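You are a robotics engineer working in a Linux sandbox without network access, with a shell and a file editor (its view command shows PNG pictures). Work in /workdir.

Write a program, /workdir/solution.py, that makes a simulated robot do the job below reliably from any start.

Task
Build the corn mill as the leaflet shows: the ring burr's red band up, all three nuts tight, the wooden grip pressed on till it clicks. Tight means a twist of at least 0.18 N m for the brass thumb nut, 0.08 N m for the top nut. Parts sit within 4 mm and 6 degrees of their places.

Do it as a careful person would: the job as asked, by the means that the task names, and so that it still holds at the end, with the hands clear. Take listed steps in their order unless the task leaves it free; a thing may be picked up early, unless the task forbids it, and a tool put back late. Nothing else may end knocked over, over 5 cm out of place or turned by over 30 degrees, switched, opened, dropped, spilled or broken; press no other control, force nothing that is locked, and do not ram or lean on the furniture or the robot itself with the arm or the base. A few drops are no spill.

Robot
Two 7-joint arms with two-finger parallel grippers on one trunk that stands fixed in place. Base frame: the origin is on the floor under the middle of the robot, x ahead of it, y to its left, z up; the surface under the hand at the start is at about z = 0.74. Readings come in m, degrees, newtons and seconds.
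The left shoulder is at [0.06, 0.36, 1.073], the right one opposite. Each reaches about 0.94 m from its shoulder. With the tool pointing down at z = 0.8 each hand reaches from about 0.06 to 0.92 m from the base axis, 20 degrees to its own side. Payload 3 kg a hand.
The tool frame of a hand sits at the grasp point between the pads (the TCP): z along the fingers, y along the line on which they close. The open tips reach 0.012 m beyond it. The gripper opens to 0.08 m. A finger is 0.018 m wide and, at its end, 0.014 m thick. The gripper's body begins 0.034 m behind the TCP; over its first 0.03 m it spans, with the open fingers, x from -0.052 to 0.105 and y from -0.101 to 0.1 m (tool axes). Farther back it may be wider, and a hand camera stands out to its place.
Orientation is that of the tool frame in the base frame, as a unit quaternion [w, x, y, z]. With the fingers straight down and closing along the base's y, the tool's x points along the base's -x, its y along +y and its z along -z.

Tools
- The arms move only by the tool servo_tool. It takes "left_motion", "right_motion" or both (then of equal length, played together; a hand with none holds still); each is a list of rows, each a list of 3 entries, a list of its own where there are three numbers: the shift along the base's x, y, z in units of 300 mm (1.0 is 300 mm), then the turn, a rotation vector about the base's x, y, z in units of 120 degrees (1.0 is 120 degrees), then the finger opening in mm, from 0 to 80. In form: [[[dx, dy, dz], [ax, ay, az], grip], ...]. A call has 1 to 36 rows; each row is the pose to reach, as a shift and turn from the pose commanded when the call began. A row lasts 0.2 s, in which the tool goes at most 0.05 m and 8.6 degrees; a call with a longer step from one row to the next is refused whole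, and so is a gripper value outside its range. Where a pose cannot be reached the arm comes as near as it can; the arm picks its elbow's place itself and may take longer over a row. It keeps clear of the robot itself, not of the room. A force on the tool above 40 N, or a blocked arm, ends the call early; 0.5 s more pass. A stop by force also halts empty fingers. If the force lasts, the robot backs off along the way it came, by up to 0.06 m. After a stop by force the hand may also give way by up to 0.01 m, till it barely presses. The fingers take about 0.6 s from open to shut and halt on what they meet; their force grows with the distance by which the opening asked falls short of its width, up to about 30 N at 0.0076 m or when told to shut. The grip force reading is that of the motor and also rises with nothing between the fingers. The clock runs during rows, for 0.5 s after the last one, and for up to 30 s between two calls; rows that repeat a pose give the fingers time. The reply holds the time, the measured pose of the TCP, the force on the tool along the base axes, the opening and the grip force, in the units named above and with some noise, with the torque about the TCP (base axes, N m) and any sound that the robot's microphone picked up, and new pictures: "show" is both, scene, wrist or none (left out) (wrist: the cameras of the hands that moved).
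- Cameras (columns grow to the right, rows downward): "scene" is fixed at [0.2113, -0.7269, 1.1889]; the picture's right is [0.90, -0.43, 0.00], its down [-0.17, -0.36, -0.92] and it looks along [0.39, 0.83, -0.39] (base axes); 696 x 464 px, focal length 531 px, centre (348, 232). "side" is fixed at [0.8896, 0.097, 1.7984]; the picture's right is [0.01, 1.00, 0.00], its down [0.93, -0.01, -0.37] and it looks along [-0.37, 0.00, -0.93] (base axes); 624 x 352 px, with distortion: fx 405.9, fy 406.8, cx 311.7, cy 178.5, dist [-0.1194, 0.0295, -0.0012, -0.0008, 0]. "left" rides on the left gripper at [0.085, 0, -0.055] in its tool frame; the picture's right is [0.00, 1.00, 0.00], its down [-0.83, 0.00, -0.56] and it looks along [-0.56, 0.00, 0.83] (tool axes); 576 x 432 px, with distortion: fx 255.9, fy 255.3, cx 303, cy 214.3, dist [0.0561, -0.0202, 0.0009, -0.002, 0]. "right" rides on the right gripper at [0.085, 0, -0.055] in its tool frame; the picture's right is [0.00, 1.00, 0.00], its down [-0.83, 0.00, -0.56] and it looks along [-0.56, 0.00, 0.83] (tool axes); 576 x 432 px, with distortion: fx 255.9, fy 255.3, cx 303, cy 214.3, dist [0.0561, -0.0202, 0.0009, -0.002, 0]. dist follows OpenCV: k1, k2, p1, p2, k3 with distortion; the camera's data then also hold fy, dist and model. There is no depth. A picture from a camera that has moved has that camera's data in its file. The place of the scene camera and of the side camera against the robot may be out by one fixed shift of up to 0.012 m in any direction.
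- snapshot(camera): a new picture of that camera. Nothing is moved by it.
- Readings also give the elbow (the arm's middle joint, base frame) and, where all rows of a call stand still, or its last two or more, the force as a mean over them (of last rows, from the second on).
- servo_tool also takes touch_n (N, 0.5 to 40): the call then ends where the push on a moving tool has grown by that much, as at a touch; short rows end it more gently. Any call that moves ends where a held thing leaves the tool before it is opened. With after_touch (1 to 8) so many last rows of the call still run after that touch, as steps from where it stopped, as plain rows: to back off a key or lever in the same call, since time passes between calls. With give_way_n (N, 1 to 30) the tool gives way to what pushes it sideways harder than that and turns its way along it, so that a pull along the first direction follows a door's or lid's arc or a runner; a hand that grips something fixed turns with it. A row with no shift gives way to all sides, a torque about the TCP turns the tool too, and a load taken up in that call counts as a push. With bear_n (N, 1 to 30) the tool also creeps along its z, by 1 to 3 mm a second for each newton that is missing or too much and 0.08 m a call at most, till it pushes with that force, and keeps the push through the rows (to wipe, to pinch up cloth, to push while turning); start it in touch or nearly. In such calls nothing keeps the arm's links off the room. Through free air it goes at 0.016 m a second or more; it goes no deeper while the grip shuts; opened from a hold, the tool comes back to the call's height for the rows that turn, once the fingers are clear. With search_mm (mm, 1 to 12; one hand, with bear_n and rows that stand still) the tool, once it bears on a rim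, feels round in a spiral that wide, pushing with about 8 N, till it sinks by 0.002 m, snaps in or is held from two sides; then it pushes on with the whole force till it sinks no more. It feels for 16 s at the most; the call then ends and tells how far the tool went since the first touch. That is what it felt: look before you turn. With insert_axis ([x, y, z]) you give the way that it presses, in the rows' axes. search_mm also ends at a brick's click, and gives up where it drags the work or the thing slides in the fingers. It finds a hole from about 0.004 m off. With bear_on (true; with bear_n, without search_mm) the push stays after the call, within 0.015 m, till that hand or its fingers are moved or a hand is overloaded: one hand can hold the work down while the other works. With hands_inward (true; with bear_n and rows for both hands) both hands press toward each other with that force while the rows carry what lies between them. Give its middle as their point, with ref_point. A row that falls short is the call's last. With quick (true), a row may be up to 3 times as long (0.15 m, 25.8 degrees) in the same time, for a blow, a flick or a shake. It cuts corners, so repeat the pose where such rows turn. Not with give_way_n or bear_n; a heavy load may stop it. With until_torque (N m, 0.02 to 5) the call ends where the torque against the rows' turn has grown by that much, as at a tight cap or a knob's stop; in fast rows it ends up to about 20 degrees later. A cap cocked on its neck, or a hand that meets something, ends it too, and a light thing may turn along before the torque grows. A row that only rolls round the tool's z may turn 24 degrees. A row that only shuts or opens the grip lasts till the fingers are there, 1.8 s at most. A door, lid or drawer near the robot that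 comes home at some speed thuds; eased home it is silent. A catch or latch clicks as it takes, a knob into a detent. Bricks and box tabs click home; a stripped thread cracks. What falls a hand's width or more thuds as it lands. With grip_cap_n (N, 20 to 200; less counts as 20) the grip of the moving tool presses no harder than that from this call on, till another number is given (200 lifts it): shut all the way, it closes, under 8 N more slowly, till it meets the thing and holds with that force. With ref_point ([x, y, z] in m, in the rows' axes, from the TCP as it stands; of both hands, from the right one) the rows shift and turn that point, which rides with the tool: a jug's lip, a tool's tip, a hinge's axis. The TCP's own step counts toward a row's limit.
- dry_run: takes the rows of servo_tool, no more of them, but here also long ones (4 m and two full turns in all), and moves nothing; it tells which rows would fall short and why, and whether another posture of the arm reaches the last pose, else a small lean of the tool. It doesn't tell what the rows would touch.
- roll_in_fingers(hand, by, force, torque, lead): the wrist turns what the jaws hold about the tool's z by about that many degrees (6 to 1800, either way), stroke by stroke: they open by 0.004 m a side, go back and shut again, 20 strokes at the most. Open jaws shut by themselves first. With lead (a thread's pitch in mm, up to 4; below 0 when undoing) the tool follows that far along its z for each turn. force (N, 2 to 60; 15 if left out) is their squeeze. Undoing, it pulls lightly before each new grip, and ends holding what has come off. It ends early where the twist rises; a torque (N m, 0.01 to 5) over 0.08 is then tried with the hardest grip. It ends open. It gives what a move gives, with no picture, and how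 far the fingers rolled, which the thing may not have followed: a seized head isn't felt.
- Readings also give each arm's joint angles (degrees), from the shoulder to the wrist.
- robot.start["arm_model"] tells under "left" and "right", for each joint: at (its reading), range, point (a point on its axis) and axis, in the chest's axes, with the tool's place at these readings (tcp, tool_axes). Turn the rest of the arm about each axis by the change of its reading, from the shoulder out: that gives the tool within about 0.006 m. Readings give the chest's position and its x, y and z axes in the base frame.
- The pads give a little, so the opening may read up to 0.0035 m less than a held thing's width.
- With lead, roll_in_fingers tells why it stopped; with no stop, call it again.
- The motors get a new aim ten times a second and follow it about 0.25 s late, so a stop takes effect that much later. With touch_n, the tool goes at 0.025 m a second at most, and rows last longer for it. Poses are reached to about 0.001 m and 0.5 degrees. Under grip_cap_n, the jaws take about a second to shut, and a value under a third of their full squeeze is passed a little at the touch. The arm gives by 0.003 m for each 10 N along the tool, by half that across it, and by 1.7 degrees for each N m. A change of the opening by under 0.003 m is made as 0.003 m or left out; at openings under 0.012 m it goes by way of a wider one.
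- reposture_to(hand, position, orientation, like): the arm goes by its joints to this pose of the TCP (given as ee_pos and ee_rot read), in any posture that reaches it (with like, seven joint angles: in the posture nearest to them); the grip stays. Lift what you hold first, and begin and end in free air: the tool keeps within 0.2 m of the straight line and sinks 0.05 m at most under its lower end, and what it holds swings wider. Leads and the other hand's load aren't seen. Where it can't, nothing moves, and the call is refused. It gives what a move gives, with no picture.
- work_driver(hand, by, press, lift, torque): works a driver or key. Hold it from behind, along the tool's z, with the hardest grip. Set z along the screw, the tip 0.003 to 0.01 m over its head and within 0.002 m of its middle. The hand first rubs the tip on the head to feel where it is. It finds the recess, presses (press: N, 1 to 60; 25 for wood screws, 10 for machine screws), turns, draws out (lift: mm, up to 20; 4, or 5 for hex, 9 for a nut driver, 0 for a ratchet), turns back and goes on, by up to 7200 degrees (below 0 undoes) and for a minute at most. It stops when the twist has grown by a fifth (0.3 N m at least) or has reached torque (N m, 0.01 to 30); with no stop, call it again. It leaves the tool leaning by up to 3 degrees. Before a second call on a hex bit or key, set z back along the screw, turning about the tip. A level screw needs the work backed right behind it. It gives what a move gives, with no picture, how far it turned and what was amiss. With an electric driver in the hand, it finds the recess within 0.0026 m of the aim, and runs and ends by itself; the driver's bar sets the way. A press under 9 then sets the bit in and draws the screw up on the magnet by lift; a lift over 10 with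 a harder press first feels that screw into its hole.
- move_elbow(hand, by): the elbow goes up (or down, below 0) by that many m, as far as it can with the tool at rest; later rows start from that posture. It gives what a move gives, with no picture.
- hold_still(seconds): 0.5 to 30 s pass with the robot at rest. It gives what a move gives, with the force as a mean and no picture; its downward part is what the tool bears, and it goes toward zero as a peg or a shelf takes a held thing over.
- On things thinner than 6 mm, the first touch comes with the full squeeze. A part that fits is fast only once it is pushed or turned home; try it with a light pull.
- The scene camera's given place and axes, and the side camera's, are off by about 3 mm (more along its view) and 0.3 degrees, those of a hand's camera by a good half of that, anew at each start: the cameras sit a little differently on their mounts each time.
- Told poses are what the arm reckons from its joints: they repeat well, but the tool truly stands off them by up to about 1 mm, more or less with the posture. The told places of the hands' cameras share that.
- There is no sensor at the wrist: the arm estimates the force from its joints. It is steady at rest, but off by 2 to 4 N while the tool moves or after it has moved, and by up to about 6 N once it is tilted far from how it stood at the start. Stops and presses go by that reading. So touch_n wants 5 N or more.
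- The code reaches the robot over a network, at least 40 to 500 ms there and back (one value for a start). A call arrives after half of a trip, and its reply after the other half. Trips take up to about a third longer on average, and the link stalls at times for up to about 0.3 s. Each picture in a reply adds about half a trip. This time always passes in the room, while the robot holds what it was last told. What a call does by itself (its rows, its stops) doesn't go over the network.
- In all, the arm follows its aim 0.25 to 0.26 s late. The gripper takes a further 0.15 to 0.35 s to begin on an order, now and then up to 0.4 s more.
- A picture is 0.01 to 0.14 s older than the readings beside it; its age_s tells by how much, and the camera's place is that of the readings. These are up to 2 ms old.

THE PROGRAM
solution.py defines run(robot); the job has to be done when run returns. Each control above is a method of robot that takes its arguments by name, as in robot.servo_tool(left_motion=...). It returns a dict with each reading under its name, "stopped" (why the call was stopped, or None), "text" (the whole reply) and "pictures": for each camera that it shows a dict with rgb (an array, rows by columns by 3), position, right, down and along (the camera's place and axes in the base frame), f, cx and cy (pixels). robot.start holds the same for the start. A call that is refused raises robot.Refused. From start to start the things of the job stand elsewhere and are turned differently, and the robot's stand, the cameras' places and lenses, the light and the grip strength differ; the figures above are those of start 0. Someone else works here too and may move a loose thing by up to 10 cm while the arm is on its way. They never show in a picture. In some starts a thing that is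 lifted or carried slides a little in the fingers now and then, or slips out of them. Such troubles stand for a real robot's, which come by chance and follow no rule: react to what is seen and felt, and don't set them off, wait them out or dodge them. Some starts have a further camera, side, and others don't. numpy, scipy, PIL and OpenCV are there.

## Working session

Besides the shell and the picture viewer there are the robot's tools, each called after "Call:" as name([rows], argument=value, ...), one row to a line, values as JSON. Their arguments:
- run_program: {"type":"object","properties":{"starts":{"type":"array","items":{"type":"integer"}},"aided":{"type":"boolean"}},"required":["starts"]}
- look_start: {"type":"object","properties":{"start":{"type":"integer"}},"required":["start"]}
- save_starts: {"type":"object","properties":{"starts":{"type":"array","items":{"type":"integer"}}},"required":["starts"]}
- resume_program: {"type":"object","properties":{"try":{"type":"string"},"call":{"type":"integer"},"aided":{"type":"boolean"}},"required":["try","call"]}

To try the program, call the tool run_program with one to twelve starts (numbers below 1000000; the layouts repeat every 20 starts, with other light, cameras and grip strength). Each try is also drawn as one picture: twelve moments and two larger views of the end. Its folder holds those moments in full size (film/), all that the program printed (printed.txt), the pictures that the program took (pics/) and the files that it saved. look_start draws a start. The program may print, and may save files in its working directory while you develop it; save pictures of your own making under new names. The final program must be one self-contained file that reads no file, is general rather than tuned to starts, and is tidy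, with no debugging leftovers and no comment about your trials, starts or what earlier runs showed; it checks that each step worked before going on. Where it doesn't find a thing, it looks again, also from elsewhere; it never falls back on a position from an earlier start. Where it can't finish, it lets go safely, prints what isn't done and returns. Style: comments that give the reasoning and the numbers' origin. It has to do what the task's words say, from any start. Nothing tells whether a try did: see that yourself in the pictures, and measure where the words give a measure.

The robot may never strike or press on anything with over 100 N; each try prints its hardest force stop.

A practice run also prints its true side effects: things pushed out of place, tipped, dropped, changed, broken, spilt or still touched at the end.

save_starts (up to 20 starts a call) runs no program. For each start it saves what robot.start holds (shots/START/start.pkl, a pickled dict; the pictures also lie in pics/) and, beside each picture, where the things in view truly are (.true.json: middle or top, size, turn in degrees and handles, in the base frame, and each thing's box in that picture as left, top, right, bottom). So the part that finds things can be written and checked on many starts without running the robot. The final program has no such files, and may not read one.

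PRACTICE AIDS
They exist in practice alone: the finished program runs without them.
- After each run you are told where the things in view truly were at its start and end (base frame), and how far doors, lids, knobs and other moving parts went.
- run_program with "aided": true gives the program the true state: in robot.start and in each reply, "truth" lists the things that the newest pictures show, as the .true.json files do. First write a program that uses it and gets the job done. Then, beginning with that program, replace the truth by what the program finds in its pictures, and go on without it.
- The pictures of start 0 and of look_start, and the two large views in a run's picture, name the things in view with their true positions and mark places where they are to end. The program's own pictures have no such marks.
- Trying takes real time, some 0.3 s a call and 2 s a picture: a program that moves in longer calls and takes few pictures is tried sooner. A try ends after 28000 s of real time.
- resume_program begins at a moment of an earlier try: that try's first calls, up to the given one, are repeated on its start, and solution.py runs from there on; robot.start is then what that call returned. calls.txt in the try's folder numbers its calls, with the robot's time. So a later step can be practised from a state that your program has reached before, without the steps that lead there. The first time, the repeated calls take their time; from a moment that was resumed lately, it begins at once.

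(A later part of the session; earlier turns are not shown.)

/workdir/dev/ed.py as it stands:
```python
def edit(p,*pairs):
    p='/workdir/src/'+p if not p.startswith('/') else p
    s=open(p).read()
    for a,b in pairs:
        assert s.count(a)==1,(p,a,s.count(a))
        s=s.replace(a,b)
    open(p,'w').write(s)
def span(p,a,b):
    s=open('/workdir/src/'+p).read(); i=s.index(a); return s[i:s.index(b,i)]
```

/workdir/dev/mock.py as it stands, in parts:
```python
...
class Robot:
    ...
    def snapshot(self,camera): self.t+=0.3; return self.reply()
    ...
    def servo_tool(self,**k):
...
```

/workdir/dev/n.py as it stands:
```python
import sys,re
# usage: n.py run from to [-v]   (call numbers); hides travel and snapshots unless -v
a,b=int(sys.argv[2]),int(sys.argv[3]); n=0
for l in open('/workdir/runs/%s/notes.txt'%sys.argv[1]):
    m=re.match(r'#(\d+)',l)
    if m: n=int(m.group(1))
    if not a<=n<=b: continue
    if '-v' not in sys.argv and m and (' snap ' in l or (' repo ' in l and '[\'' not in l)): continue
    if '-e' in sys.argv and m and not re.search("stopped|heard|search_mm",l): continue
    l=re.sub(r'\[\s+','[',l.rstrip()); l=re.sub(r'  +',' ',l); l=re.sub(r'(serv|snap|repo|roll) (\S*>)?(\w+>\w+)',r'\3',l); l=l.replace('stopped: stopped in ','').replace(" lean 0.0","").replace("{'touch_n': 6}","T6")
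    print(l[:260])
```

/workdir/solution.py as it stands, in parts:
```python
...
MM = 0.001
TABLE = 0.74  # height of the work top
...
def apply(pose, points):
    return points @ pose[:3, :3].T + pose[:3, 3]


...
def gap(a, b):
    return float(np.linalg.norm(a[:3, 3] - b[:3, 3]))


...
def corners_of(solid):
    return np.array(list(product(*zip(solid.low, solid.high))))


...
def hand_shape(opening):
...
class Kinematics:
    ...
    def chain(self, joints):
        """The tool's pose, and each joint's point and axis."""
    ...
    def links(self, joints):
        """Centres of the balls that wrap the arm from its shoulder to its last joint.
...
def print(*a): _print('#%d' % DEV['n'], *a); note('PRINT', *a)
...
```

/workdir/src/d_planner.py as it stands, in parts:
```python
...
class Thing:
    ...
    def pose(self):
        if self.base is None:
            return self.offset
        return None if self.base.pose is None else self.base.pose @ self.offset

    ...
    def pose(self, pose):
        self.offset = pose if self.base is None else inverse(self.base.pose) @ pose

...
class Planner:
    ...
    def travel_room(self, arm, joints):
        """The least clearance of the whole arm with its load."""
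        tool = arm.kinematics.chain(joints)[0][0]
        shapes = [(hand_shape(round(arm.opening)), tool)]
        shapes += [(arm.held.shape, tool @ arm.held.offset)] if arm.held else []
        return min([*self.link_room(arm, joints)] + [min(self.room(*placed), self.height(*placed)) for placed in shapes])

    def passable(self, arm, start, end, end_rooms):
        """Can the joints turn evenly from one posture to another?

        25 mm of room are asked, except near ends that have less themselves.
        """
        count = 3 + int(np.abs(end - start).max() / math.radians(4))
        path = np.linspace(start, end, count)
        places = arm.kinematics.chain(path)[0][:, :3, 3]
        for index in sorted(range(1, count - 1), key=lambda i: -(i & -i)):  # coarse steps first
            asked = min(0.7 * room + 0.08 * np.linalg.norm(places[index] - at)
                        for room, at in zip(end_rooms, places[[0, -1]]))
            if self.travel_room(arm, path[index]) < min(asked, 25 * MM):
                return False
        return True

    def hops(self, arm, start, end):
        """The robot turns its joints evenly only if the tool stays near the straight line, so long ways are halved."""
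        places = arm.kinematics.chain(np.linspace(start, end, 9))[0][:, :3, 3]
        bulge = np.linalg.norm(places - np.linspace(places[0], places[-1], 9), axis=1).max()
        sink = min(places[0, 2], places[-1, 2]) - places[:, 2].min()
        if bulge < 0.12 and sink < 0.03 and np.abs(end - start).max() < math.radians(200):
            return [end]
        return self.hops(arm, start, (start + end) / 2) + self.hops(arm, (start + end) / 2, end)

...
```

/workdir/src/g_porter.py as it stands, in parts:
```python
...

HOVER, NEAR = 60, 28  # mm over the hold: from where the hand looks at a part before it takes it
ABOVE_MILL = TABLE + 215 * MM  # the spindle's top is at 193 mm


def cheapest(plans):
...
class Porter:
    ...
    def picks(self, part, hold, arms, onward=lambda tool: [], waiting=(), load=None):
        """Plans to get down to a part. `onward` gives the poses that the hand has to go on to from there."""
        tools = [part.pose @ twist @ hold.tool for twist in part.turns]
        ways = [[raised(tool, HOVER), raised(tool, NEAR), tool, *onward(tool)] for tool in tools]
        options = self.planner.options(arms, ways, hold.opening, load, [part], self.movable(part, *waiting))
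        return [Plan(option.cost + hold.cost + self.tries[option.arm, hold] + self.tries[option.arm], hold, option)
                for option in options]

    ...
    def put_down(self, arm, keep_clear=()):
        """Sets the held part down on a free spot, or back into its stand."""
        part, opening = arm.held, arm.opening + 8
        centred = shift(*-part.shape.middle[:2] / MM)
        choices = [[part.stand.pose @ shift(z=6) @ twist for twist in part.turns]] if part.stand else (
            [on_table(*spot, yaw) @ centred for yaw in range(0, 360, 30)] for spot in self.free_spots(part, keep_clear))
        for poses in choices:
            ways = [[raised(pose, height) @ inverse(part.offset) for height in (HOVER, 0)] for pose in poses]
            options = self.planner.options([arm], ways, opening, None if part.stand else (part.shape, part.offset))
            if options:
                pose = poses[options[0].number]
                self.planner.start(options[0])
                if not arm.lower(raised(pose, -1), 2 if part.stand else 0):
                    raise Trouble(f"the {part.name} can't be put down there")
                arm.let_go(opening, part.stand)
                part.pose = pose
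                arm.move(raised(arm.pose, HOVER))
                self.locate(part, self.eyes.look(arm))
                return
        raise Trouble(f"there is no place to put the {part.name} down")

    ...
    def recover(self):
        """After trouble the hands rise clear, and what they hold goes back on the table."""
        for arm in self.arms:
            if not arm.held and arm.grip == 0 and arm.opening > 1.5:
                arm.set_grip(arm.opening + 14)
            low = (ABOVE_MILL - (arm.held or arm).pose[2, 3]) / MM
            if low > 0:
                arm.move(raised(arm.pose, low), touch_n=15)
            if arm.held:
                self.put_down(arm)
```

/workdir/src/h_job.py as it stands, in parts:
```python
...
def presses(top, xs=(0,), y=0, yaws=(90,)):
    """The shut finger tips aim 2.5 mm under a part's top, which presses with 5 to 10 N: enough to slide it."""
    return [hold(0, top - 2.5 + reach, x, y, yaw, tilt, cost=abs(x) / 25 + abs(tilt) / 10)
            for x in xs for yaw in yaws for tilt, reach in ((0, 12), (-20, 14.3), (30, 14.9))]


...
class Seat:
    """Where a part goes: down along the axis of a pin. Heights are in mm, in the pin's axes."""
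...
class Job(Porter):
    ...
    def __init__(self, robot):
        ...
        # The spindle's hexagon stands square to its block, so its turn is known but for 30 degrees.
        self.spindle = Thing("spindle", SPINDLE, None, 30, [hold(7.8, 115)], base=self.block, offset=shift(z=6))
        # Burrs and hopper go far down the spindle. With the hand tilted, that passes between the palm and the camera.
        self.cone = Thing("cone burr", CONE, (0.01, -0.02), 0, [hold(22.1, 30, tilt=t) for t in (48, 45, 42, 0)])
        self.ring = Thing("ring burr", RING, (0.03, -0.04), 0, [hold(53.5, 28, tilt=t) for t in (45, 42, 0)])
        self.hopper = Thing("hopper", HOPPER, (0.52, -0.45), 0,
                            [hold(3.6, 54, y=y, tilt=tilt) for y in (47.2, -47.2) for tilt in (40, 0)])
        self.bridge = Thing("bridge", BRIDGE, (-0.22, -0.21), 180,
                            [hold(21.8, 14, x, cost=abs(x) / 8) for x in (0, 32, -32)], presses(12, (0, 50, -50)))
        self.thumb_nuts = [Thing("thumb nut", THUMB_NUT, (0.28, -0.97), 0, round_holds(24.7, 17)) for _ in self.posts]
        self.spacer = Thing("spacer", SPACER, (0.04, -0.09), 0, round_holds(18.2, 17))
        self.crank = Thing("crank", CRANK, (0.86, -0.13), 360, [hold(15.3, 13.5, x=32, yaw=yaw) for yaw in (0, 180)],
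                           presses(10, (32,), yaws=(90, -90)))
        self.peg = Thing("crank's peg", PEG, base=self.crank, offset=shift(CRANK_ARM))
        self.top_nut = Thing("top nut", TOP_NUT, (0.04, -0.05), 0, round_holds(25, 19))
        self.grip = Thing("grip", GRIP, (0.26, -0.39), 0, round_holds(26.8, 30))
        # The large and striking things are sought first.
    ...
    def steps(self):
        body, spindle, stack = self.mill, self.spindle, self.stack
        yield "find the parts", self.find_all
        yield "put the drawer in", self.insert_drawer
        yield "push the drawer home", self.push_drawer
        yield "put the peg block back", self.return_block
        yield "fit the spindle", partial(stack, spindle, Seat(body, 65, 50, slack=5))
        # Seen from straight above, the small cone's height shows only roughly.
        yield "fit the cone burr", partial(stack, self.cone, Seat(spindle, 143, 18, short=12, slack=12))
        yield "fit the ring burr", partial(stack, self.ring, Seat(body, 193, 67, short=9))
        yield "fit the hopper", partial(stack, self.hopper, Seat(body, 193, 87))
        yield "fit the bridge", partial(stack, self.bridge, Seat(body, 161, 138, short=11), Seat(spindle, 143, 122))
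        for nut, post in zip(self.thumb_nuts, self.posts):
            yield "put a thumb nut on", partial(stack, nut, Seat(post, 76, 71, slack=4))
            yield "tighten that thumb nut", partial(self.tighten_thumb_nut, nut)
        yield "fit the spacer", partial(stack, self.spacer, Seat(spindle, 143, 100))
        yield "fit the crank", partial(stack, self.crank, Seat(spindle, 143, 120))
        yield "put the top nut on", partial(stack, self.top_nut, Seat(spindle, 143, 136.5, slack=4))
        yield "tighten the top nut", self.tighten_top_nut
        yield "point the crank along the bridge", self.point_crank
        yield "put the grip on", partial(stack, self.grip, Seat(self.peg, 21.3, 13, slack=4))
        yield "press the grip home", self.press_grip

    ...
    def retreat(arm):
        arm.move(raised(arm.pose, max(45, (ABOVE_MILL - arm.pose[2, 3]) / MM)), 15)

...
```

```bash
cd /workdir; python dev/n.py 023_start317 430 460 -v | grep -v "confirm" | cut -c1-330 | sed "s/\['stops so far[^]]*\]//"
```

```text
#430 t1097 stack>set_grip l p[-2.3 -0.8 166.9] yaw -0 lean 1 F[-0.2 -1.5 0.0] w26.3
#431 t1098 stack>retreat l p[-2.5 -0.5 214.7] yaw -0 lean 1 F[-0.8 0.6 0.7] w26.3
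#433 t1099 check_seat>look l p[-2.4 -0.7 215.0] yaw -0 lean 1 F[-0.7 0.3 1.1] w26.3 ['taken']
 measure_mill mill body [548.9 24.4 739.4] yaw -92.4 ERR[-0.2 1.4 -0.6] dyaw -0.4 sup (0.7s)
 measure_pin spindle [-0.0 -0.0 50.0] yaw -0.0 lean 1.0 ERR[-1.8 1.6 -0.6] dyaw 0.6 trueyaw -153.0 sup 0.37/51 (0.1s)
 measure_rise spacer [-1.8 -0.6 152.4] yaw -0.0 lean 1.1 ERR[-2.4 1.2 1.8]!! sup 0.88/78 (0.0s)
==== STEP 14 fit the crank at call 433 cpu 143
 PLAN crank right hold 1 cost 7.5
#434 t1103 surround>set_grip r p[734.0 -218.2 410.7] yaw 47 lean 0 F[0.2 -0.3 0.3] w29.5
#435 t1105 travel>reposture l p[-424.6 1.2 329.0] yaw 69 lean 2 F[-0.8 0.9 -0.1] w26.3 q[-4 -5 -7 125 2 60 -35]
#436 t1108 travel>reposture l p[-664.6 -276.6 410.8] yaw 137 lean 0 F[-0.2 0.8 -0.1] w26.3 q[-52 -26 -2 133 -1 72 -9]
REFUSED reposture_to right stack>fetch>take>pinch>surround>start>travel>reposture it found no way there; nothing moved
#437 t1111 travel>reposture r p[678.1 -161.6 232.4] yaw 145 lean 8 F[-0.9 -1.7 0.5] w29.5 q[6 -22 -49 151 -34 47 -70]
REFUSED reposture_to right stack>fetch>take>pinch>surround>start>travel>reposture it found no way there; nothing moved
#438 t1113 travel>reposture r p[579.1 -147.5 140.6] yaw -160 lean 6 F[1.1 -0.1 -0.2] w29.5 q[35 -20 -72 160 -49 33 -100]
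REFUSED reposture_to right stack>fetch>take>pinch>surround>start>travel>reposture it found no way there; nothing moved
PRINT Trouble: the right arm can't go there.
#439 t1117 serv recover r p[579.3 -148.6 216.6] yaw -160 lean 6 F[0.3 -1.4 -1.3] w29.5 {'touch_n': 15}
 PLAN crank right hold 1 cost 9.2
#440 t1119 surround>set_grip r p[579.2 -148.5 216.6] yaw -160 lean 6 F[0.4 -1.5 -1.2] w29.5
REFUSED reposture_to right stack>fetch>take>pinch>surround>start>travel>reposture it found no way there; nothing moved
#441 t1122 travel>reposture r p[513.7 -152.1 127.8] yaw -132 lean 3 F[0.2 -0.8 0.7] w29.5 q[44 -27 -76 164 -56 36 -116]
REFUSED reposture_to right stack>fetch>take>pinch>surround>start>travel>reposture it found no way there; nothing moved
REFUSED reposture_to right stack>fetch>take>pinch>surround>start>travel>reposture it found no way there; nothing moved
PRINT Trouble: the right arm can't go there.
#442 t1126 serv recover r p[513.5 -152.7 216.3] yaw -132 lean 3 F[0.5 -0.3 -0.5] w29.5 {'touch_n': 15}
 PLAN crank right hold 1 cost 11.3
#443 t1129 surround>set_grip r p[513.7 -152.9 216.0] yaw -132 lean 3 F[0.3 -0.8 -0.8] w29.5
REFUSED reposture_to right stack>fetch>take>pinch>surround>start>travel>reposture it found no way there; nothing moved
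#444 t1131 travel>reposture r p[474.0 -158.8 126.2] yaw -117 lean 1 F[0.8 -0.5 1.3] w29.5 q[48 -31 -76 166 -57 38 -126]
REFUSED reposture_to right stack>fetch>take>pinch>surround>start>travel>reposture it found no way there; nothing moved
REFUSED reposture_to right stack>fetch>take>pinch>surround>start>travel>reposture it found no way there; nothing moved
PRINT Trouble: the right arm can't go there.
#445 t1136 serv recover r p[474.2 -159.2 216.1] yaw -117 lean 1 F[1.1 -2.5 -0.5] w29.5 {'touch_n': 15}
 PLAN crank right hold 1 cost 13.3
#446 t1138 surround>set_grip r p[474.2 -159.1 216.0] yaw -117 lean 1 F[1.1 -2.5 -0.4] w29.5
REFUSED reposture_to right stack>fetch>take>pinch>surround>start>travel>reposture it found no way there; nothing moved
#447 t1140 travel>reposture r p[451.8 -163.0 126.1] yaw -110 lean 2 F[-0.2 -1.0 1.1] w29.5 q[50 -33 -76 166 -56 40 -131]
REFUSED reposture_to right stack>fetch>take>pinch>surround>start>travel>reposture it found no way there; nothing moved
REFUSED reposture_to right stack>fetch>take>pinch>surround>start>travel>reposture it found no way there; nothing moved
PRINT Trouble: the right arm can't go there.
#448 t1145 serv recover r p[452.4 -163.5 215.5] yaw -110 lean 2 F[0.4 -1.6 -0.6] w29.5 {'touch_n': 15}
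 PLAN crank right hold 0 cost 14.4
#449 t1147 surround>set_grip r p[452.6 -163.7 215.4] yaw -110 lean 2 F[0.3 -1.6 -0.5] w29.5
#450 t1153 travel>reposture r p[454.2 -187.3 74.0] yaw 76 lean 0 F[0.1 -1.1 1.3] w29.5 q[-91 -13 96 170 56 15 -34]
#452 t1154 surround>look r p[454.1 -187.2 74.1] yaw 76 lean 0 F[0.0 -0.9 1.3] w29.5 ['taken']
#453 t1157 surround>advance r p[454.8 -185.8 42.3] yaw 76 lean 0 F[0.6 -2.0 1.1] w29.5 T6
#455 t1158 surround>look r p[454.5 -185.7 42.2] yaw 76 lean 0 F[0.8 -2.1 1.1] w29.5 ['taken']
#456 t1161 surround>advance r p[455.7 -184.9 18.1] yaw 77 lean 0 F[1.3 -0.4 0.2] w29.5 T6
#457 t1162 pinch>surround r p[455.6 -186.1 13.8] yaw 76 lean 0 F[1.1 -2.7 1.7] w29.5
#458 t1164 pinch>set_grip r p[455.6 -186.1 13.7] yaw 76 lean 0 F[1.0 -2.7 1.7] w15.5
#460 t1165 take>look r p[455.6 -186.1 13.7] yaw 76 lean 0 F[1.1 -2.7 1.6] w15.5 ['taken']
```

```bash
cd /workdir; python dev/n.py 023_start316 0 40 -v | cut -c1-200 | head -48; ls runs/023_start316 runs/023_start316/film
```

```text
==== STEP 0 find the parts at call 0 cpu 1
#1 t1 survey>set_grip l p[568.9 216.8 1073.5] yaw 0 lean 0 F[-0.1 0.1 0.0] w80.0
#2 t3 survey>reposture l p[479.2 281.5 1083.9] yaw -0 lean 40 F[-0.2 0.7 0.2] w80.0 q[6 4 2 110 5 105 8]
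#3 t4 survey>set_grip r p[591.4 -272.1 1099.9] yaw -0 lean 0 F[0.0 -0.3 -0.3] w80.0
#4 t6 survey>reposture r p[479.9 -279.8 1083.1] yaw -0 lean 40 F[3.0 -0.4 0.3] w80.0 q[4 4 4 110 5 105 8]
#6 t7 find_all>survey l p[479.5 281.5 1083.7] yaw -0 lean 40 F[-0.2 0.9 -0.1] w80.0 ['taken']
#8 t8 find_all>survey r p[479.8 -279.7 1083.2] yaw -0 lean 40 F[3.0 -0.4 0.4] w80.0 ['taken']
#9 t9 survey>set_grip l p[479.5 281.5 1083.7] yaw -0 lean 40 F[-0.3 1.0 -0.3] w80.0
#10 t10 survey>reposture l p[628.3 220.9 1125.5] yaw 0 lean 15 F[-1.3 -0.1 -0.5] w80.0 q[10 15 4 89 2 91 13]
#11 t12 survey>set_grip r p[479.9 -280.0 1083.3] yaw -0 lean 40 F[2.5 -0.3 1.3] w80.0
#12 t13 survey>reposture r p[628.3 -219.7 1124.9] yaw 0 lean 15 F[2.0 -1.5 -0.1] w80.0 q[7 15 6 89 2 91 13]
#14 t14 find_all>survey l p[627.9 221.5 1125.2] yaw 0 lean 15 F[-0.6 -0.8 -1.5] w80.0 ['taken']
#16 t15 find_all>survey r p[628.2 -220.0 1124.7] yaw 0 lean 15 F[1.9 -1.6 -0.2] w80.0 ['taken']
 search mill body [442.0 20.4 740.0] yaw -89.9 ERR[-0.4 -1.5 0.0] dyaw 0.1
 search drawer [-185.7 -95.2 0.0] yaw -1.2 ERR[-0.4 0.4 0.0] dyaw -0.1
 search peg block [-178.2 61.4 0.0] yaw 111.1 ERR[-0.7 0.0 0.0] dyaw 0.2
 search hopper [-389.4 -70.5 0.0] yaw 89.9 ERR[0.3 -0.3 0.0]
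 search bridge [299.5 47.6 0.0] yaw -130.5 ERR[-0.0 -0.7 0.0] dyaw 0.6
 search crank [29.3 -217.9 0.0] yaw 131.6 ERR[0.9 -0.6 0.0] dyaw -0.3 trueyaw 42.0
 search thumb nut [140.4 5.7 0.0] yaw 89.9 ERR[-0.1 -1.0 0.0] trueyaw 178.0
 search thumb nut [392.5 46.1 0.0] yaw 89.9 ERR[-0.0 -0.0 0.0] trueyaw 99.0
 search grip [78.6 123.5 0.0] yaw 89.9 ERR[-1.0 1.7 0.0]
 search ring burr [-150.6 -192.3 0.0] yaw 89.9 ERR[0.4 -0.6 0.0]
 search cone burr [-304.6 37.9 0.0] yaw 89.9 ERR[-0.1 -0.7 0.0]
 search spacer [157.0 -228.3 0.0] yaw 89.9 ERR[0.0 1.0 0.0]
 search top nut [184.9 121.3 0.0] yaw 89.9 ERR[-0.8 0.7 0.0] trueyaw 104.0
 search took 13s
==== STEP 1 put the drawer in at call 16 cpu 19
 PLAN crank right hold 0 cost 0.5
#17 t38 surround>set_grip r p[240.8 185.7 384.7] yaw 90 lean 15 F[1.5 1.9 -0.1] w29.6
#18 t41 travel>reposture l p[-680.0 -140.7 410.4] yaw 135 lean 0 F[1.2 0.8 0.1] w80.0 q[-52 -26 -2 133 -1 72 -9]
#19 t44 travel>reposture r p[8.2 -193.9 123.5] yaw 132 lean 0 F[-0.4 2.6 0.6] w29.6 q[56 2 8 153 -1 24 22]
#20 t45 travel>reposture r p[7.9 -194.0 73.9] yaw 132 lean 0 F[-0.4 1.0 2.5] w29.6 q[61 11 2 152 -1 16 22]
#22 t46 surround>look r p[7.9 -193.9 73.9] yaw 132 lean 0 F[-0.4 1.0 2.5] w29.6 ['taken']
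 confirm crank [29.0 -218.2 0.0] yaw 131.8 ERR[0.6 -0.8 0.0] dyaw -0.1 trueyaw 42.0 sup 0.73/211 (0.6s)
 confirm ring burr [-151.9 -192.0 0.0] yaw 89.9 ERR[-1.0 -0.3 0.0] sup 0.71/167 (0.1s)
#23 t49 surround>advance r p[8.0 -194.3 40.8] yaw 132 lean 0 F[0.2 1.9 2.7] w29.6 T6
#25 t50 surround>look r p[8.0 -194.3 41.1] yaw 132 lean 0 F[0.2 1.8 2.6] w29.6 ['taken']
 confirm crank [28.9 -218.1 0.0] yaw 131.7 ERR[0.5 -0.8 0.0] dyaw -0.1 trueyaw 42.0 sup 0.72/251 (0.4s)
#26 t52 surround>advance r p[7.3 -194.2 18.1] yaw 132 lean 0 F[0.0 0.9 2.0] w29.6 T6
#27 t53 pinch>surround r p[7.9 -194.7 12.9] yaw 132 lean 0 F[-0.2 1.2 1.6] w29.6
#28 t55 pinch>set_grip r p[7.9 -194.7 13.0] yaw 132 lean 0 F[-0.2 1.3 1.7] w15.2
#30 t56 take>look r p[7.9 -194.7 13.0] yaw 132 lean 0 F[0.6 1.6 5.0] w15.2 ['taken']
#31 t58 set_aside>take r p[7.9 -194.3 72.9] yaw 132 lean 0 F[-0.6 0.5 -1.3] w15.2
PRINT Trouble: there is no place to put the crank down.
#32 t66 serv recover r p[7.6 -194.4 228.3] yaw 132 lean 0 F[-1.1 2.4 -0.6] w15.2 {'touch_n': 15}
PRINT Trouble: there is no place to put the crank down.
PRINT Trouble: there is no place to put the crank down.
runs/023_start316:
calls.txt
film
film.png
log.pkl
notes.txt
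pics
printed.txt
solution.py
state_0.pkl
state_16.pkl

runs/023_start316/film:
00_0s.png
01_6s.png
02_6s.png
03_11s.png
04_38s.png
05_44s.png
06_44s.png
07_49s.png
08_55s.png
09_66s.png
10_66s.png
11_66s.png
```

```bash
cd /workdir; grep -n "search_mm" runs/02[23]*/notes.txt | grep -v "start313" | sed 's/notes.txt//; s/stops so far[^,]*,[^,]*,//' | cut -c1-210
```

```text
runs/022_start301/:150:#110 t240 serv stack>thread>lower l p[  0.1  -1.9 104.9] yaw 90 lean 50 F[-4.3  1.4 -2.3] w19.0 {'bear_n': 9, 'search_mm': 4} 
runs/022_start301/:290:#227 t484 serv stack>thread>lower l p[-65.8   0.7 172.8] yaw -1 lean 0 F[-1.7  2.0  0.8] w24.8 {'bear_n': 9, 'search_mm': 4} ['the left tool went since the first touch: [0.0, 0.0002, -0.0
runs/023_start308/:201:#162 t333 serv stack>thread>lower l p[-0.5 -0.5 99.2] yaw 90 lean 44 F[-1.1  0.8 -1.5] w53.5 {'bear_n': 9, 'search_mm': 4} ['the left tool went since the first touch: [-0.0002, 0.0001, -0
runs/023_start308/:310:#251 t486 serv stack>thread>lower l p[-67.1   0.4 172.9] yaw -0 lean 1 F[0.1 1.9 0.1] w24.4 {'bear_n': 9, 'search_mm': 4} ['the left tool went since the first touch: [0.0, 0.0021, -0.0043
runs/023_start315/:330:#265 t469 serv stack>thread>lower l p[-65.1   0.4 172.7] yaw -0 lean 1 F[ 0.8 -1.7  0.9] w24.8 {'bear_n': 9, 'search_mm': 4} ['the left tool went since the first touch: [0.0006, 0.0, -0.0
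runs/023_start315/:501:#406 t989 serv stack>thread>lower l p[ 32.2  -0.5 183.5] yaw -0 lean 1 F[-1.8 -3.3  0.9] w15.5 {'bear_n': 9, 'search_mm': 4} ['the left tool went since the first touch: [-0.0019, -0.0039,
runs/023_start317/:173:#131 t260 serv stack>thread>lower l p[ -0.5  -0.7 102.7] yaw -90 lean 47 F[ 0.1 -1.5 -2.2] w21.6 {'bear_n': 9, 'search_mm': 4} 
runs/023_start317/:277:#222 t445 serv stack>thread>lower r p[  2.7   1.2 183.6] yaw 180 lean 1 F[ 2.3 -1.3  6.9] w22.0 {'bear_n': 9, 'search_mm': 4} ['the right tool went since the first touch: [0.0008, -0.0009
runs/023_start317/:281:#226 t466 serv stack>thread>lower r p[  3.0   2.0 183.7] yaw 180 lean 1 F[ 1.3 -0.3  7.3] w22.0 {'bear_n': 9, 'search_mm': 4} ['the right tool went since the first touch: [0.001, -0.0003,
runs/023_start317/:594:#476 t1206 serv stack>thread>lower r p[ 31.4  -2.4 181.2] yaw -0 lean 1 F[ 1.5 -0.7  2.3] w15.5 {'bear_n': 9, 'search_mm': 4} ['the right tool went since the first touch: [-0.0031, -0.003
```

```bash
cd /workdir; grep -H "measure_load" runs/02[23]*/notes.txt | grep -v "sup [0-9./]* [0-9./]* (" | sed 's/notes.txt//; s/  */ /g' | cut -c1-200; grep -c measure_load runs/02[23]*/notes.txt | tr '\n' ' '; python dev/n.py 022_start300 168 185 | cut -c1-220; cat runs/023_start314/printed.txt | cut -c1-200
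```

```text
runs/023_start308/: measure_load hopper [ -2.7 -1.5 218.5] yaw 29.8 lean 1.0 ERR[-0.4 0.2 1.3] truetilt 2 sup 0.38/648 (0.2s)
runs/023_start312/: measure_load spacer [ -2.2 -0.3 219.1] yaw -0.0 lean 0.5 ERR[0.8 0.1 0.4] sup 0.66/80 (0.1s)
runs/023_start313/: measure_load spindle [-2.7 -2.5 86.5] yaw 60.4 lean 1.5 ERR[-1.5 -1.3 14.4]!! dyaw -0.2 truetilt 2 trueyaw -137.0 sup 0.32/177 (0.1s)
runs/023_start314/: measure_load crank [ -1.1 -0.8 216.2] yaw 0.1 lean 2.9 ERR[-0.7 0.5 7.0]!! dyaw -0.1 truetilt 5 trueyaw -90.0 sup 0.54/233 (0.1s)
runs/023_start315/: measure_load bridge [ 0.6 1.6 216.8] yaw 179.7 lean 0.5 ERR[1.7 0.5 0.6] dyaw 0.3 sup 0.57/300 (0.1s)
runs/023_start318/: measure_load ring burr [ -0.1 -0.1 214.5] yaw -90.1 lean 0.7 ERR[0.2 0.3 2.6] sup 0.61/498 (0.1s)
runs/023_start319/: measure_load hopper [ 4.1 -0.7 217.1] yaw 150.7 lean 1.2 ERR[-1.0 0.7 2.1] sup 0.69/645 (0.1s)
runs/022_start300/notes.txt:12 runs/022_start301/notes.txt:12 runs/022_start302/notes.txt:12 runs/022_start303/notes.txt:12 runs/022_start304/notes.txt:12 runs/022_start306/notes.txt:12 runs/023_start307/notes.txt:2 runs/023_start308/notes.txt:12 runs/023_start310/notes.txt:12 runs/023_start311/notes.txt:12 runs/023_start312/notes.txt:12 runs/023_start313/notes.txt:2 runs/023_start314/notes.txt:12 runs/023_start315/notes.txt:12 runs/023_start316/notes.txt:0 runs/023_start317/notes.txt:16 runs/023_start318/notes.txt:12 runs/023_start319/notes.txt:12 #168 t278 surround>advance r p[-211.1 267.6 13.8] yaw 177 lean 0 F[0.8 -1.1 2.0] w35.7 T6
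#169 t279 pinch>surround r p[-211.2 267.5 13.9] yaw 178 lean 0 F[0.5 -1.2 1.5] w35.7
#170 t281 pinch>set_grip r p[-211.3 267.6 13.9] yaw 178 lean 0 F[0.1 -1.2 1.3] w21.7
#173 t284 fetch>take r p[-210.6 267.5 73.8] yaw 178 lean 0 F[0.9 -0.9 -0.9] w21.7
#174 t285 travel>reposture r p[-162.6 163.8 159.7] yaw 179 lean 1 F[4.1 -3.5 2.8] w0.0 q[23 36 0 93 0 50 30] ['stopped (right hand): the held thing left the tool; the commanded pose is now the measured one']
PRINT Trouble: the bridge slipped out of the fingers.
#175 t287 recover>set_grip r p[-163.2 161.9 159.9] yaw 179 lean 1 F[1.6 -2.0 1.7] w14.1
#176 t290 serv recover r p[-165.4 168.9 210.6] yaw 179 lean 1 F[1.3 -1.7 -1.6] w14.1 {'touch_n': 15}
#178 t293 view>set_grip r p[-90.6 171.0 259.2] yaw -174 lean 10 F[-0.6 -2.3 2.3] w80.2
 search bridge [-168.9 141.7 0.1] yaw -10.5 ERR[-0.8 1.5 0.0] dyaw 0.3 truetilt 180
 search took 1s
 PLAN bridge right hold 1 cost 4.2
#181 t298 surround>set_grip r p[-90.6 171.0 259.2] yaw -174 lean 10 F[-0.5 -2.3 2.2] w35.7
 confirm bridge [-168.3 140.7 0.1] yaw 169.5 ERR[-0.2 0.4 0.0] dyaw 0.3 truetilt 180 sup 0.67/218 (0.4s)
 confirm thumb nut [-108.4 197.1 0.1] yaw -173.8 ERR[0.3 1.1 0.0] trueyaw -38.0 sup 0.75/104 (0.1s)
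 confirm spacer [-173.8 94.6 0.1] yaw -173.8 ERR[0.4 0.3 0.0] sup 0.68/124 (0.0s)
#185 t304 surround>advance r p[-199.5 146.5 42.7] yaw 170 lean 0 F[-0.7 -0.9 1.5] w35.7 T6
#151 Trouble: the hopper slipped out of the fingers.
#172 Trouble: the hopper slipped out of the fingers.
#218 Trouble: the right arm was stopped: stopped in row 3 (right hand): the force on the tool passed its limit at 40 N (the readings are from after the stop); the commanded pose is now the measured on
#731 The mill is built.
```

```bash
cd /workdir; cat dev/ed.py; cat dev/build.sh; cat dev/mock.py | head -70; cp -r src dev/src_023
```

```text
def edit(p,*pairs):
    p='/workdir/src/'+p if not p.startswith('/') else p
    s=open(p).read()
    for a,b in pairs:
        assert s.count(a)==1,(p,a,s.count(a))
        s=s.replace(a,b)
    open(p,'w').write(s)
def span(p,a,b):
    s=open('/workdir/src/'+p).read(); i=s.index(a); return s[i:s.index(b,i)]
#!/bin/sh
cd /workdir
cat src/*.py > solution.py
[ "$1" = dev ] && cat dev/hooks.py >> solution.py
python -m py_compile solution.py && wc -l solution.py
"""kinematic mock of the robot with stubbed eyes, for checking plans"""
import os
os.environ['OMP_NUM_THREADS']=os.environ['OPENBLAS_NUM_THREADS']='1'
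from lib import *
import time,traceback
G=SOL
class Refused(Exception): pass
LAY=pickle.load(open('/workdir/dev/layouts.pkl','rb'))
NAME={'meal drawer':'drawer','copper hopper':'hopper','brass thumb nut':'thumb nut','wooden grip':'grip','mill leaflet':'leaflet'}
class Robot:
    def __init__(self,st):
        self.start=s=pickle.load(open('/workdir/shots/%d/start.pkl'%(st%20),'rb')); self.Refused=Refused; self.t=0; self.n=0
        self.K={h:Kinematics(s['arm_model'][h],np.array(s['chest position'])) for h in('left','right')}
        self.q={h:np.radians(s[h+'_joint angles']) for h in self.K}; self.w={h:0.08 for h in self.K}; self.job=None; self.worst={}
    def reply(self,text=''):
        r=dict(t=round(self.t,1),text=text,stopped=None,pictures={'left':None,'right':None,'scene':None}); self.n+=1
        for h in self.K:
            T=self.K[h].chain(self.q[h])[0][0]
            r.update({h+'_ee_pos':T[:3,3],h+'_ee_rot':np.roll(Rotation.from_matrix(T[:3,:3]).as_quat(),1),h+'_joint angles':np.degrees(self.q[h]),h+'_gripper_width':self.w[h],h+'_gripper_force':0,h+'_contact_force':[0,0,0],h+'_torque':[0,0,0]})
        return r
    def where(self): return '>'.join(f.name for f in traceback.extract_stack() if '/src/' in f.filename and f.name not in('call','servo','attempt','move','put','run'))
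    def check(self,h):
        J=self.job; arm=next(a for a in J.arms if a.side==h); T=self.K[h].chain(self.q[h])[0][0]
        d=J.planner.link_room(arm,self.q[h])[0]/MM
        if d<3: self.warn('links',d)
        for t in J.planner.standing([self.target]):
            d=apart(hand_shape(round(self.w[h]*1000)),T,t.shape,t.pose)/MM
            if d<1: self.warn('hand-'+t.name,d)
            if arm.held and t.root is not J.mill and t is not arm.held.stand:
                d=apart(arm.held.shape,T@arm.held.offset,t.shape,t.pose)/MM
                if d<1: self.warn('load-'+t.name,d)
    target=None
    def warn(self,what,d):
        k=(what,self.where(),self.target and self.target.name); self.worst[k]=min(self.worst.get(k,99),d)
    def snapshot(self,camera): self.t+=0.3; return self.reply()
    def hold_still(self,seconds): self.t+=seconds; return self.reply()
    def roll_in_fingers(self,**k): self.target.offset=shift(z=65); return self.reply('rose to the torque')
    def reposture_to(self,hand,position,orientation,like): self.q[hand]=np.radians(like); self.t+=2.5; return self.reply()
    def servo_tool(self,**k):
        text='heard: snap' if k.get('bear_n') else ''
        for h in self.K:
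            if h+'_motion' in k:
                T0=self.K[h].chain(self.q[h])[0][0]; last=(np.zeros(3),np.zeros(3))
                assert len(k[h+'_motion'])<=36
                for i,(d,a,g) in enumerate(k[h+'_motion']):
                    assert np.linalg.norm(np.array(d)-last[0])*.3<=0.05 and np.linalg.norm(np.array(a)-last[1])*120<=24.001; last=(d,a)
                    T=T0.copy(); T[:3,3]+=np.array(d)*.3; T[:3,:3]=Rotation.from_rotvec(np.array(a)*120,degrees=True).as_matrix()@T0[:3,:3]
                    q,ok=self.K[h].solve(T[None],self.q[h][None],8); self.q[h]=q[0]; self.t+=.2; self.w[h]=(g if g>0 else self.width)/1000
                    if not ok[0]: self.warn('reach',-gap(self.K[h].chain(q)[0][0],T)/MM)
                    if i%3==0 or i==len(k[h+'_motion'])-1: self.check(h)
        self.t+=.5
        return self.reply(text)
def mock(st,upto=99,verbose=False):
    r=Robot(st); J=Job(r); r.job=J; E=J.eyes; ev=[]
    def survey(leaflet,wall):
        L=list(LAY[st%20]); rng=np.random.default_rng(st)
        if st%20 in(3,13): L.append(('mill leaflet',[0.85,-0.059] if st%20==3 else [0.906,-0.11],0,-88 if st%20==3 else -97))
        for n,c,z,y in L:
            if n=='spindle': continue
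            t=next(t for t in J.things if t.name==NAME.get(n,n) and t.lost); t.pose=true_pose(dict(name=n,centre=c,yaw=y,foot_top_z=[.74])); t.lost=False
        back=leaflet.pose[0,3]+0.0965+0.14; E.table=np.array([[back-0.7,-0.6],[back,0.6]]); wall.pose=on_table(back,0); wall.lost=False
        for arm,sign in zip(J.arms,(1,-1)):
            tool=moved(hand_down(0,15),[0.56,0.22*sign,1.2])@shift(-85,0,55); J.planner.hop(arm,arm.kinematics.easiest(tool))
    J.survey=survey
    E.look=lambda arm:1
    for n in('confirm','review','measure_mill','measure_load','search'): setattr(E,n,lambda *a,**k:None)
    E.measure_pin=lambda *a:True
    E.measure=lambda thing,pose,*a:Fit(pose,1,100)
    E.measure_rise=lambda part,picture,way:Fit(raised(part.pose,4) if 'nut' in part.name and abs(way[2]-0.006)<1e-6 else J.drawer_at(-58) if part is J.drawer else part.pose,1,100)
    def crank(c,p):
```

```bash
cd /workdir/dev; cat > t_e.py <<'E'
from ed import *
edit('d_planner.py',(span('d_planner.py','        count = 3 + int(np.abs(end - start).max() / math.radians(4))','    def hops('),
'''        path = np.linspace(start, end, 3 + int(np.abs(end - start).max() / math.radians(0.5)))
        tools = arm.kinematics.chain(path)[0]
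        hand = np.array([apply(tool, corners_of(hand_shape(0))) for tool in tools])
        steps = np.linalg.norm(np.diff(np.concatenate([hand, arm.kinematics.links(path)], 1), axis=0), axis=2).max(1)
        next_look = 0.0
        for joints, tool, covered in zip(path[1:-1], tools[1:], np.cumsum(steps)):
            if covered >= next_look:  # nothing can be met before some point of the arm has moved by the room it had
                room = self.travel_room(arm, joints)
                if room < min(25 * MM, *(0.7 * end_rooms + 0.08 * np.array([gap(tool, at) for at in tools[[0, -1]]]))):
                    return False
                next_look = covered + room
        return True

'''))
edit('g_porter.py',
('''HOVER, NEAR = 60, 28  # mm over the hold: from where the hand looks at a part before it takes it
ABOVE_MILL = TABLE + 215 * MM  # the spindle's top is at 193 mm
''','''HOVER, NEAR = 60, 28  # mm over the hold: from where the hand looks at a part before it takes it
ABOVE_MILL = TABLE + 215 * MM  # the spindle's top is at 193 mm
FINGERS_ABOVE_MILL = ABOVE_MILL + 15 * MM  # for the TCP
'''),
("self.tries[option.arm, hold] + self.tries[option.arm], hold, option)\n                for option in options]",
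 "self.tries[option.arm, hold] ** 2 + self.tries[option.arm],\n                     hold, option) for option in options]"),
("for height in (HOVER, 0)] for pose in poses]","for height in (HOVER, 2)] for pose in poses]"),
("low = (ABOVE_MILL - (arm.held or arm).pose[2, 3]) / MM","low = (ABOVE_MILL - arm.held.pose[2, 3] if arm.held else FINGERS_ABOVE_MILL - arm.pose[2, 3]) / MM"))
edit('h_job.py',("max(45, (ABOVE_MILL - arm.pose[2, 3]) / MM)","max(45, (FINGERS_ABOVE_MILL - arm.pose[2, 3]) / MM)"),
("presses(12, (0, 50, -50)))","presses(12, (20, -20, 45, -45)))"),
("Seat(spindle, 143, 122))","Seat(spindle, 143, 116))"))
E
python t_e.py
cat > exp_cling.py <<'E'

def run(robot):
    np.set_printoptions(suppress=True, precision=3)
    for g in (15.5, 25, 35, 45, 60):
        r = robot.servo_tool(left_motion=[[[0,0,0],[0,0,0],g]]*2)
        r = robot.snapshot(camera='left')
        print(g, [t for t in r['truth'] if t['name']=='spindle'])
    r = robot.servo_tool(left_motion=[[[0,0,0.05*i],[0,0,0],60] for i in (1,2,3)])
    r = robot.snapshot(camera='left')
    print(g, [t for t in r['truth'] if t['name']=='spindle'])
E
(echo "import numpy as np"; cat exp_cling.py) > ../solution.py
```

```text
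(no output)
```

Call:
resume_program(try="023_start307", call=92, aided=true)

```text
start 307: the program ran to its end; ended at 179 s after 12 calls; force stops 0; side effects: none; picture: runs/024_start307/film.png
truly, at the start (base frame, m): mill body middle [0.494, 0.071, 0.82], turned 1.0 degrees; meal drawer middle [0.566, 0.345, 0.758], turned 90.0 degrees; spindle middle [0.461, 0.219, 0.818], turned -96.0 degrees; cone burr middle [0.632, 0.254, 0.754], turned -106.0 degrees; ring burr middle [0.683, 0.414, 0.754], turned 103.0 degrees; copper hopper middle [0.389, 0.402, 0.765], turned 144.0 degrees; bridge middle [0.632, -0.154, 0.746], turned -50.0 degrees; spacer middle [0.473, -0.385, 0.75], turned -130.0 degrees; crank middle [0.508, -0.249, 0.751], turned -97.0 degrees; brass thumb nut middle [0.331, -0.049, 0.747], turned -38.0 degrees; brass thumb nut middle [0.635, 0.068, 0.747], turned 164.0 degrees; top nut middle [0.499, -0.163, 0.75], turned -41.0 degrees; wooden grip middle [0.443, -0.057, 0.756], turned -1.0 degrees; peg block middle [0.461, 0.219, 0.75], turned -96.0 degrees; mill leaflet middle [0.873, 0.085, 0.873], turned -91.0 degrees
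truly, at the end (base frame, m): mill body middle [0.494, 0.071, 0.82], turned 1.0 degrees; meal drawer middle [0.495, 0.068, 0.772], turned 1.0 degrees; spindle middle [0.494, 0.093, 0.862], turned -119.0 degrees; cone burr middle [0.632, 0.254, 0.754], turned -106.0 degrees; ring burr middle [0.683, 0.414, 0.754], turned 103.0 degrees; copper hopper middle [0.389, 0.402, 0.765], turned 144.0 degrees; bridge middle [0.632, -0.154, 0.746], turned -50.0 degrees; spacer middle [0.473, -0.385, 0.75], turned -130.0 degrees; crank middle [0.508, -0.249, 0.751], turned -97.0 degrees; brass thumb nut middle [0.331, -0.049, 0.747], turned -38.0 degrees; brass thumb nut middle [0.635, 0.068, 0.747], turned 164.0 degrees; top nut middle [0.499, -0.163, 0.75], turned -41.0 degrees; wooden grip middle [0.4, -0.159, 0.756], turned -1.0 degrees; peg block middle [0.461, 0.219, 0.75], turned -96.0 degrees; mill leaflet middle [0.873, 0.085, 0.873], turned -91.0 degrees
15.5 [{'name': 'spindle', 'centre': [0.496, 0.094, 0.862], 'size': [0.016, 0.016, 0.143], 'yaw': -119.0, 'tilt': 2, 'foot_top_z': [0.79, 0.934]}]
25 [{'name': 'spindle', 'centre': [0.498, 0.095, 0.862], 'size': [0.016, 0.016, 0.143], 'yaw': -119.0, 'tilt': 4, 'foot_top_z': [0.789, 0.934]}]
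35 [{'name': 'spindle', 'centre': [0.494, 0.093, 0.862], 'size': [0.016, 0.016, 0.143], 'yaw': -119.0, 'tilt': 0, 'foot_top_z': [0.79, 0.933]}]
45 [{'name': 'spindle', 'centre': [0.494, 0.093, 0.862], 'size': [0.016, 0.016, 0.143], 'yaw': -119.0, 'tilt': 0, 'foot_top_z': [0.79, 0.933]}]
60 [{'name': 'spindle', 'centre': [0.494, 0.093, 0.862], 'size': [0.016, 0.016, 0.143], 'yaw': -119.0, 'tilt': 0, 'foot_top_z': [0.79, 0.933]}]
60 [{'name': 'spindle', 'centre': [0.494, 0.093, 0.862], 'size': [0.016, 0.016, 0.143], 'yaw': -119.0, 'tilt': 0, 'foot_top_z': [0.79, 0.933]}]
```

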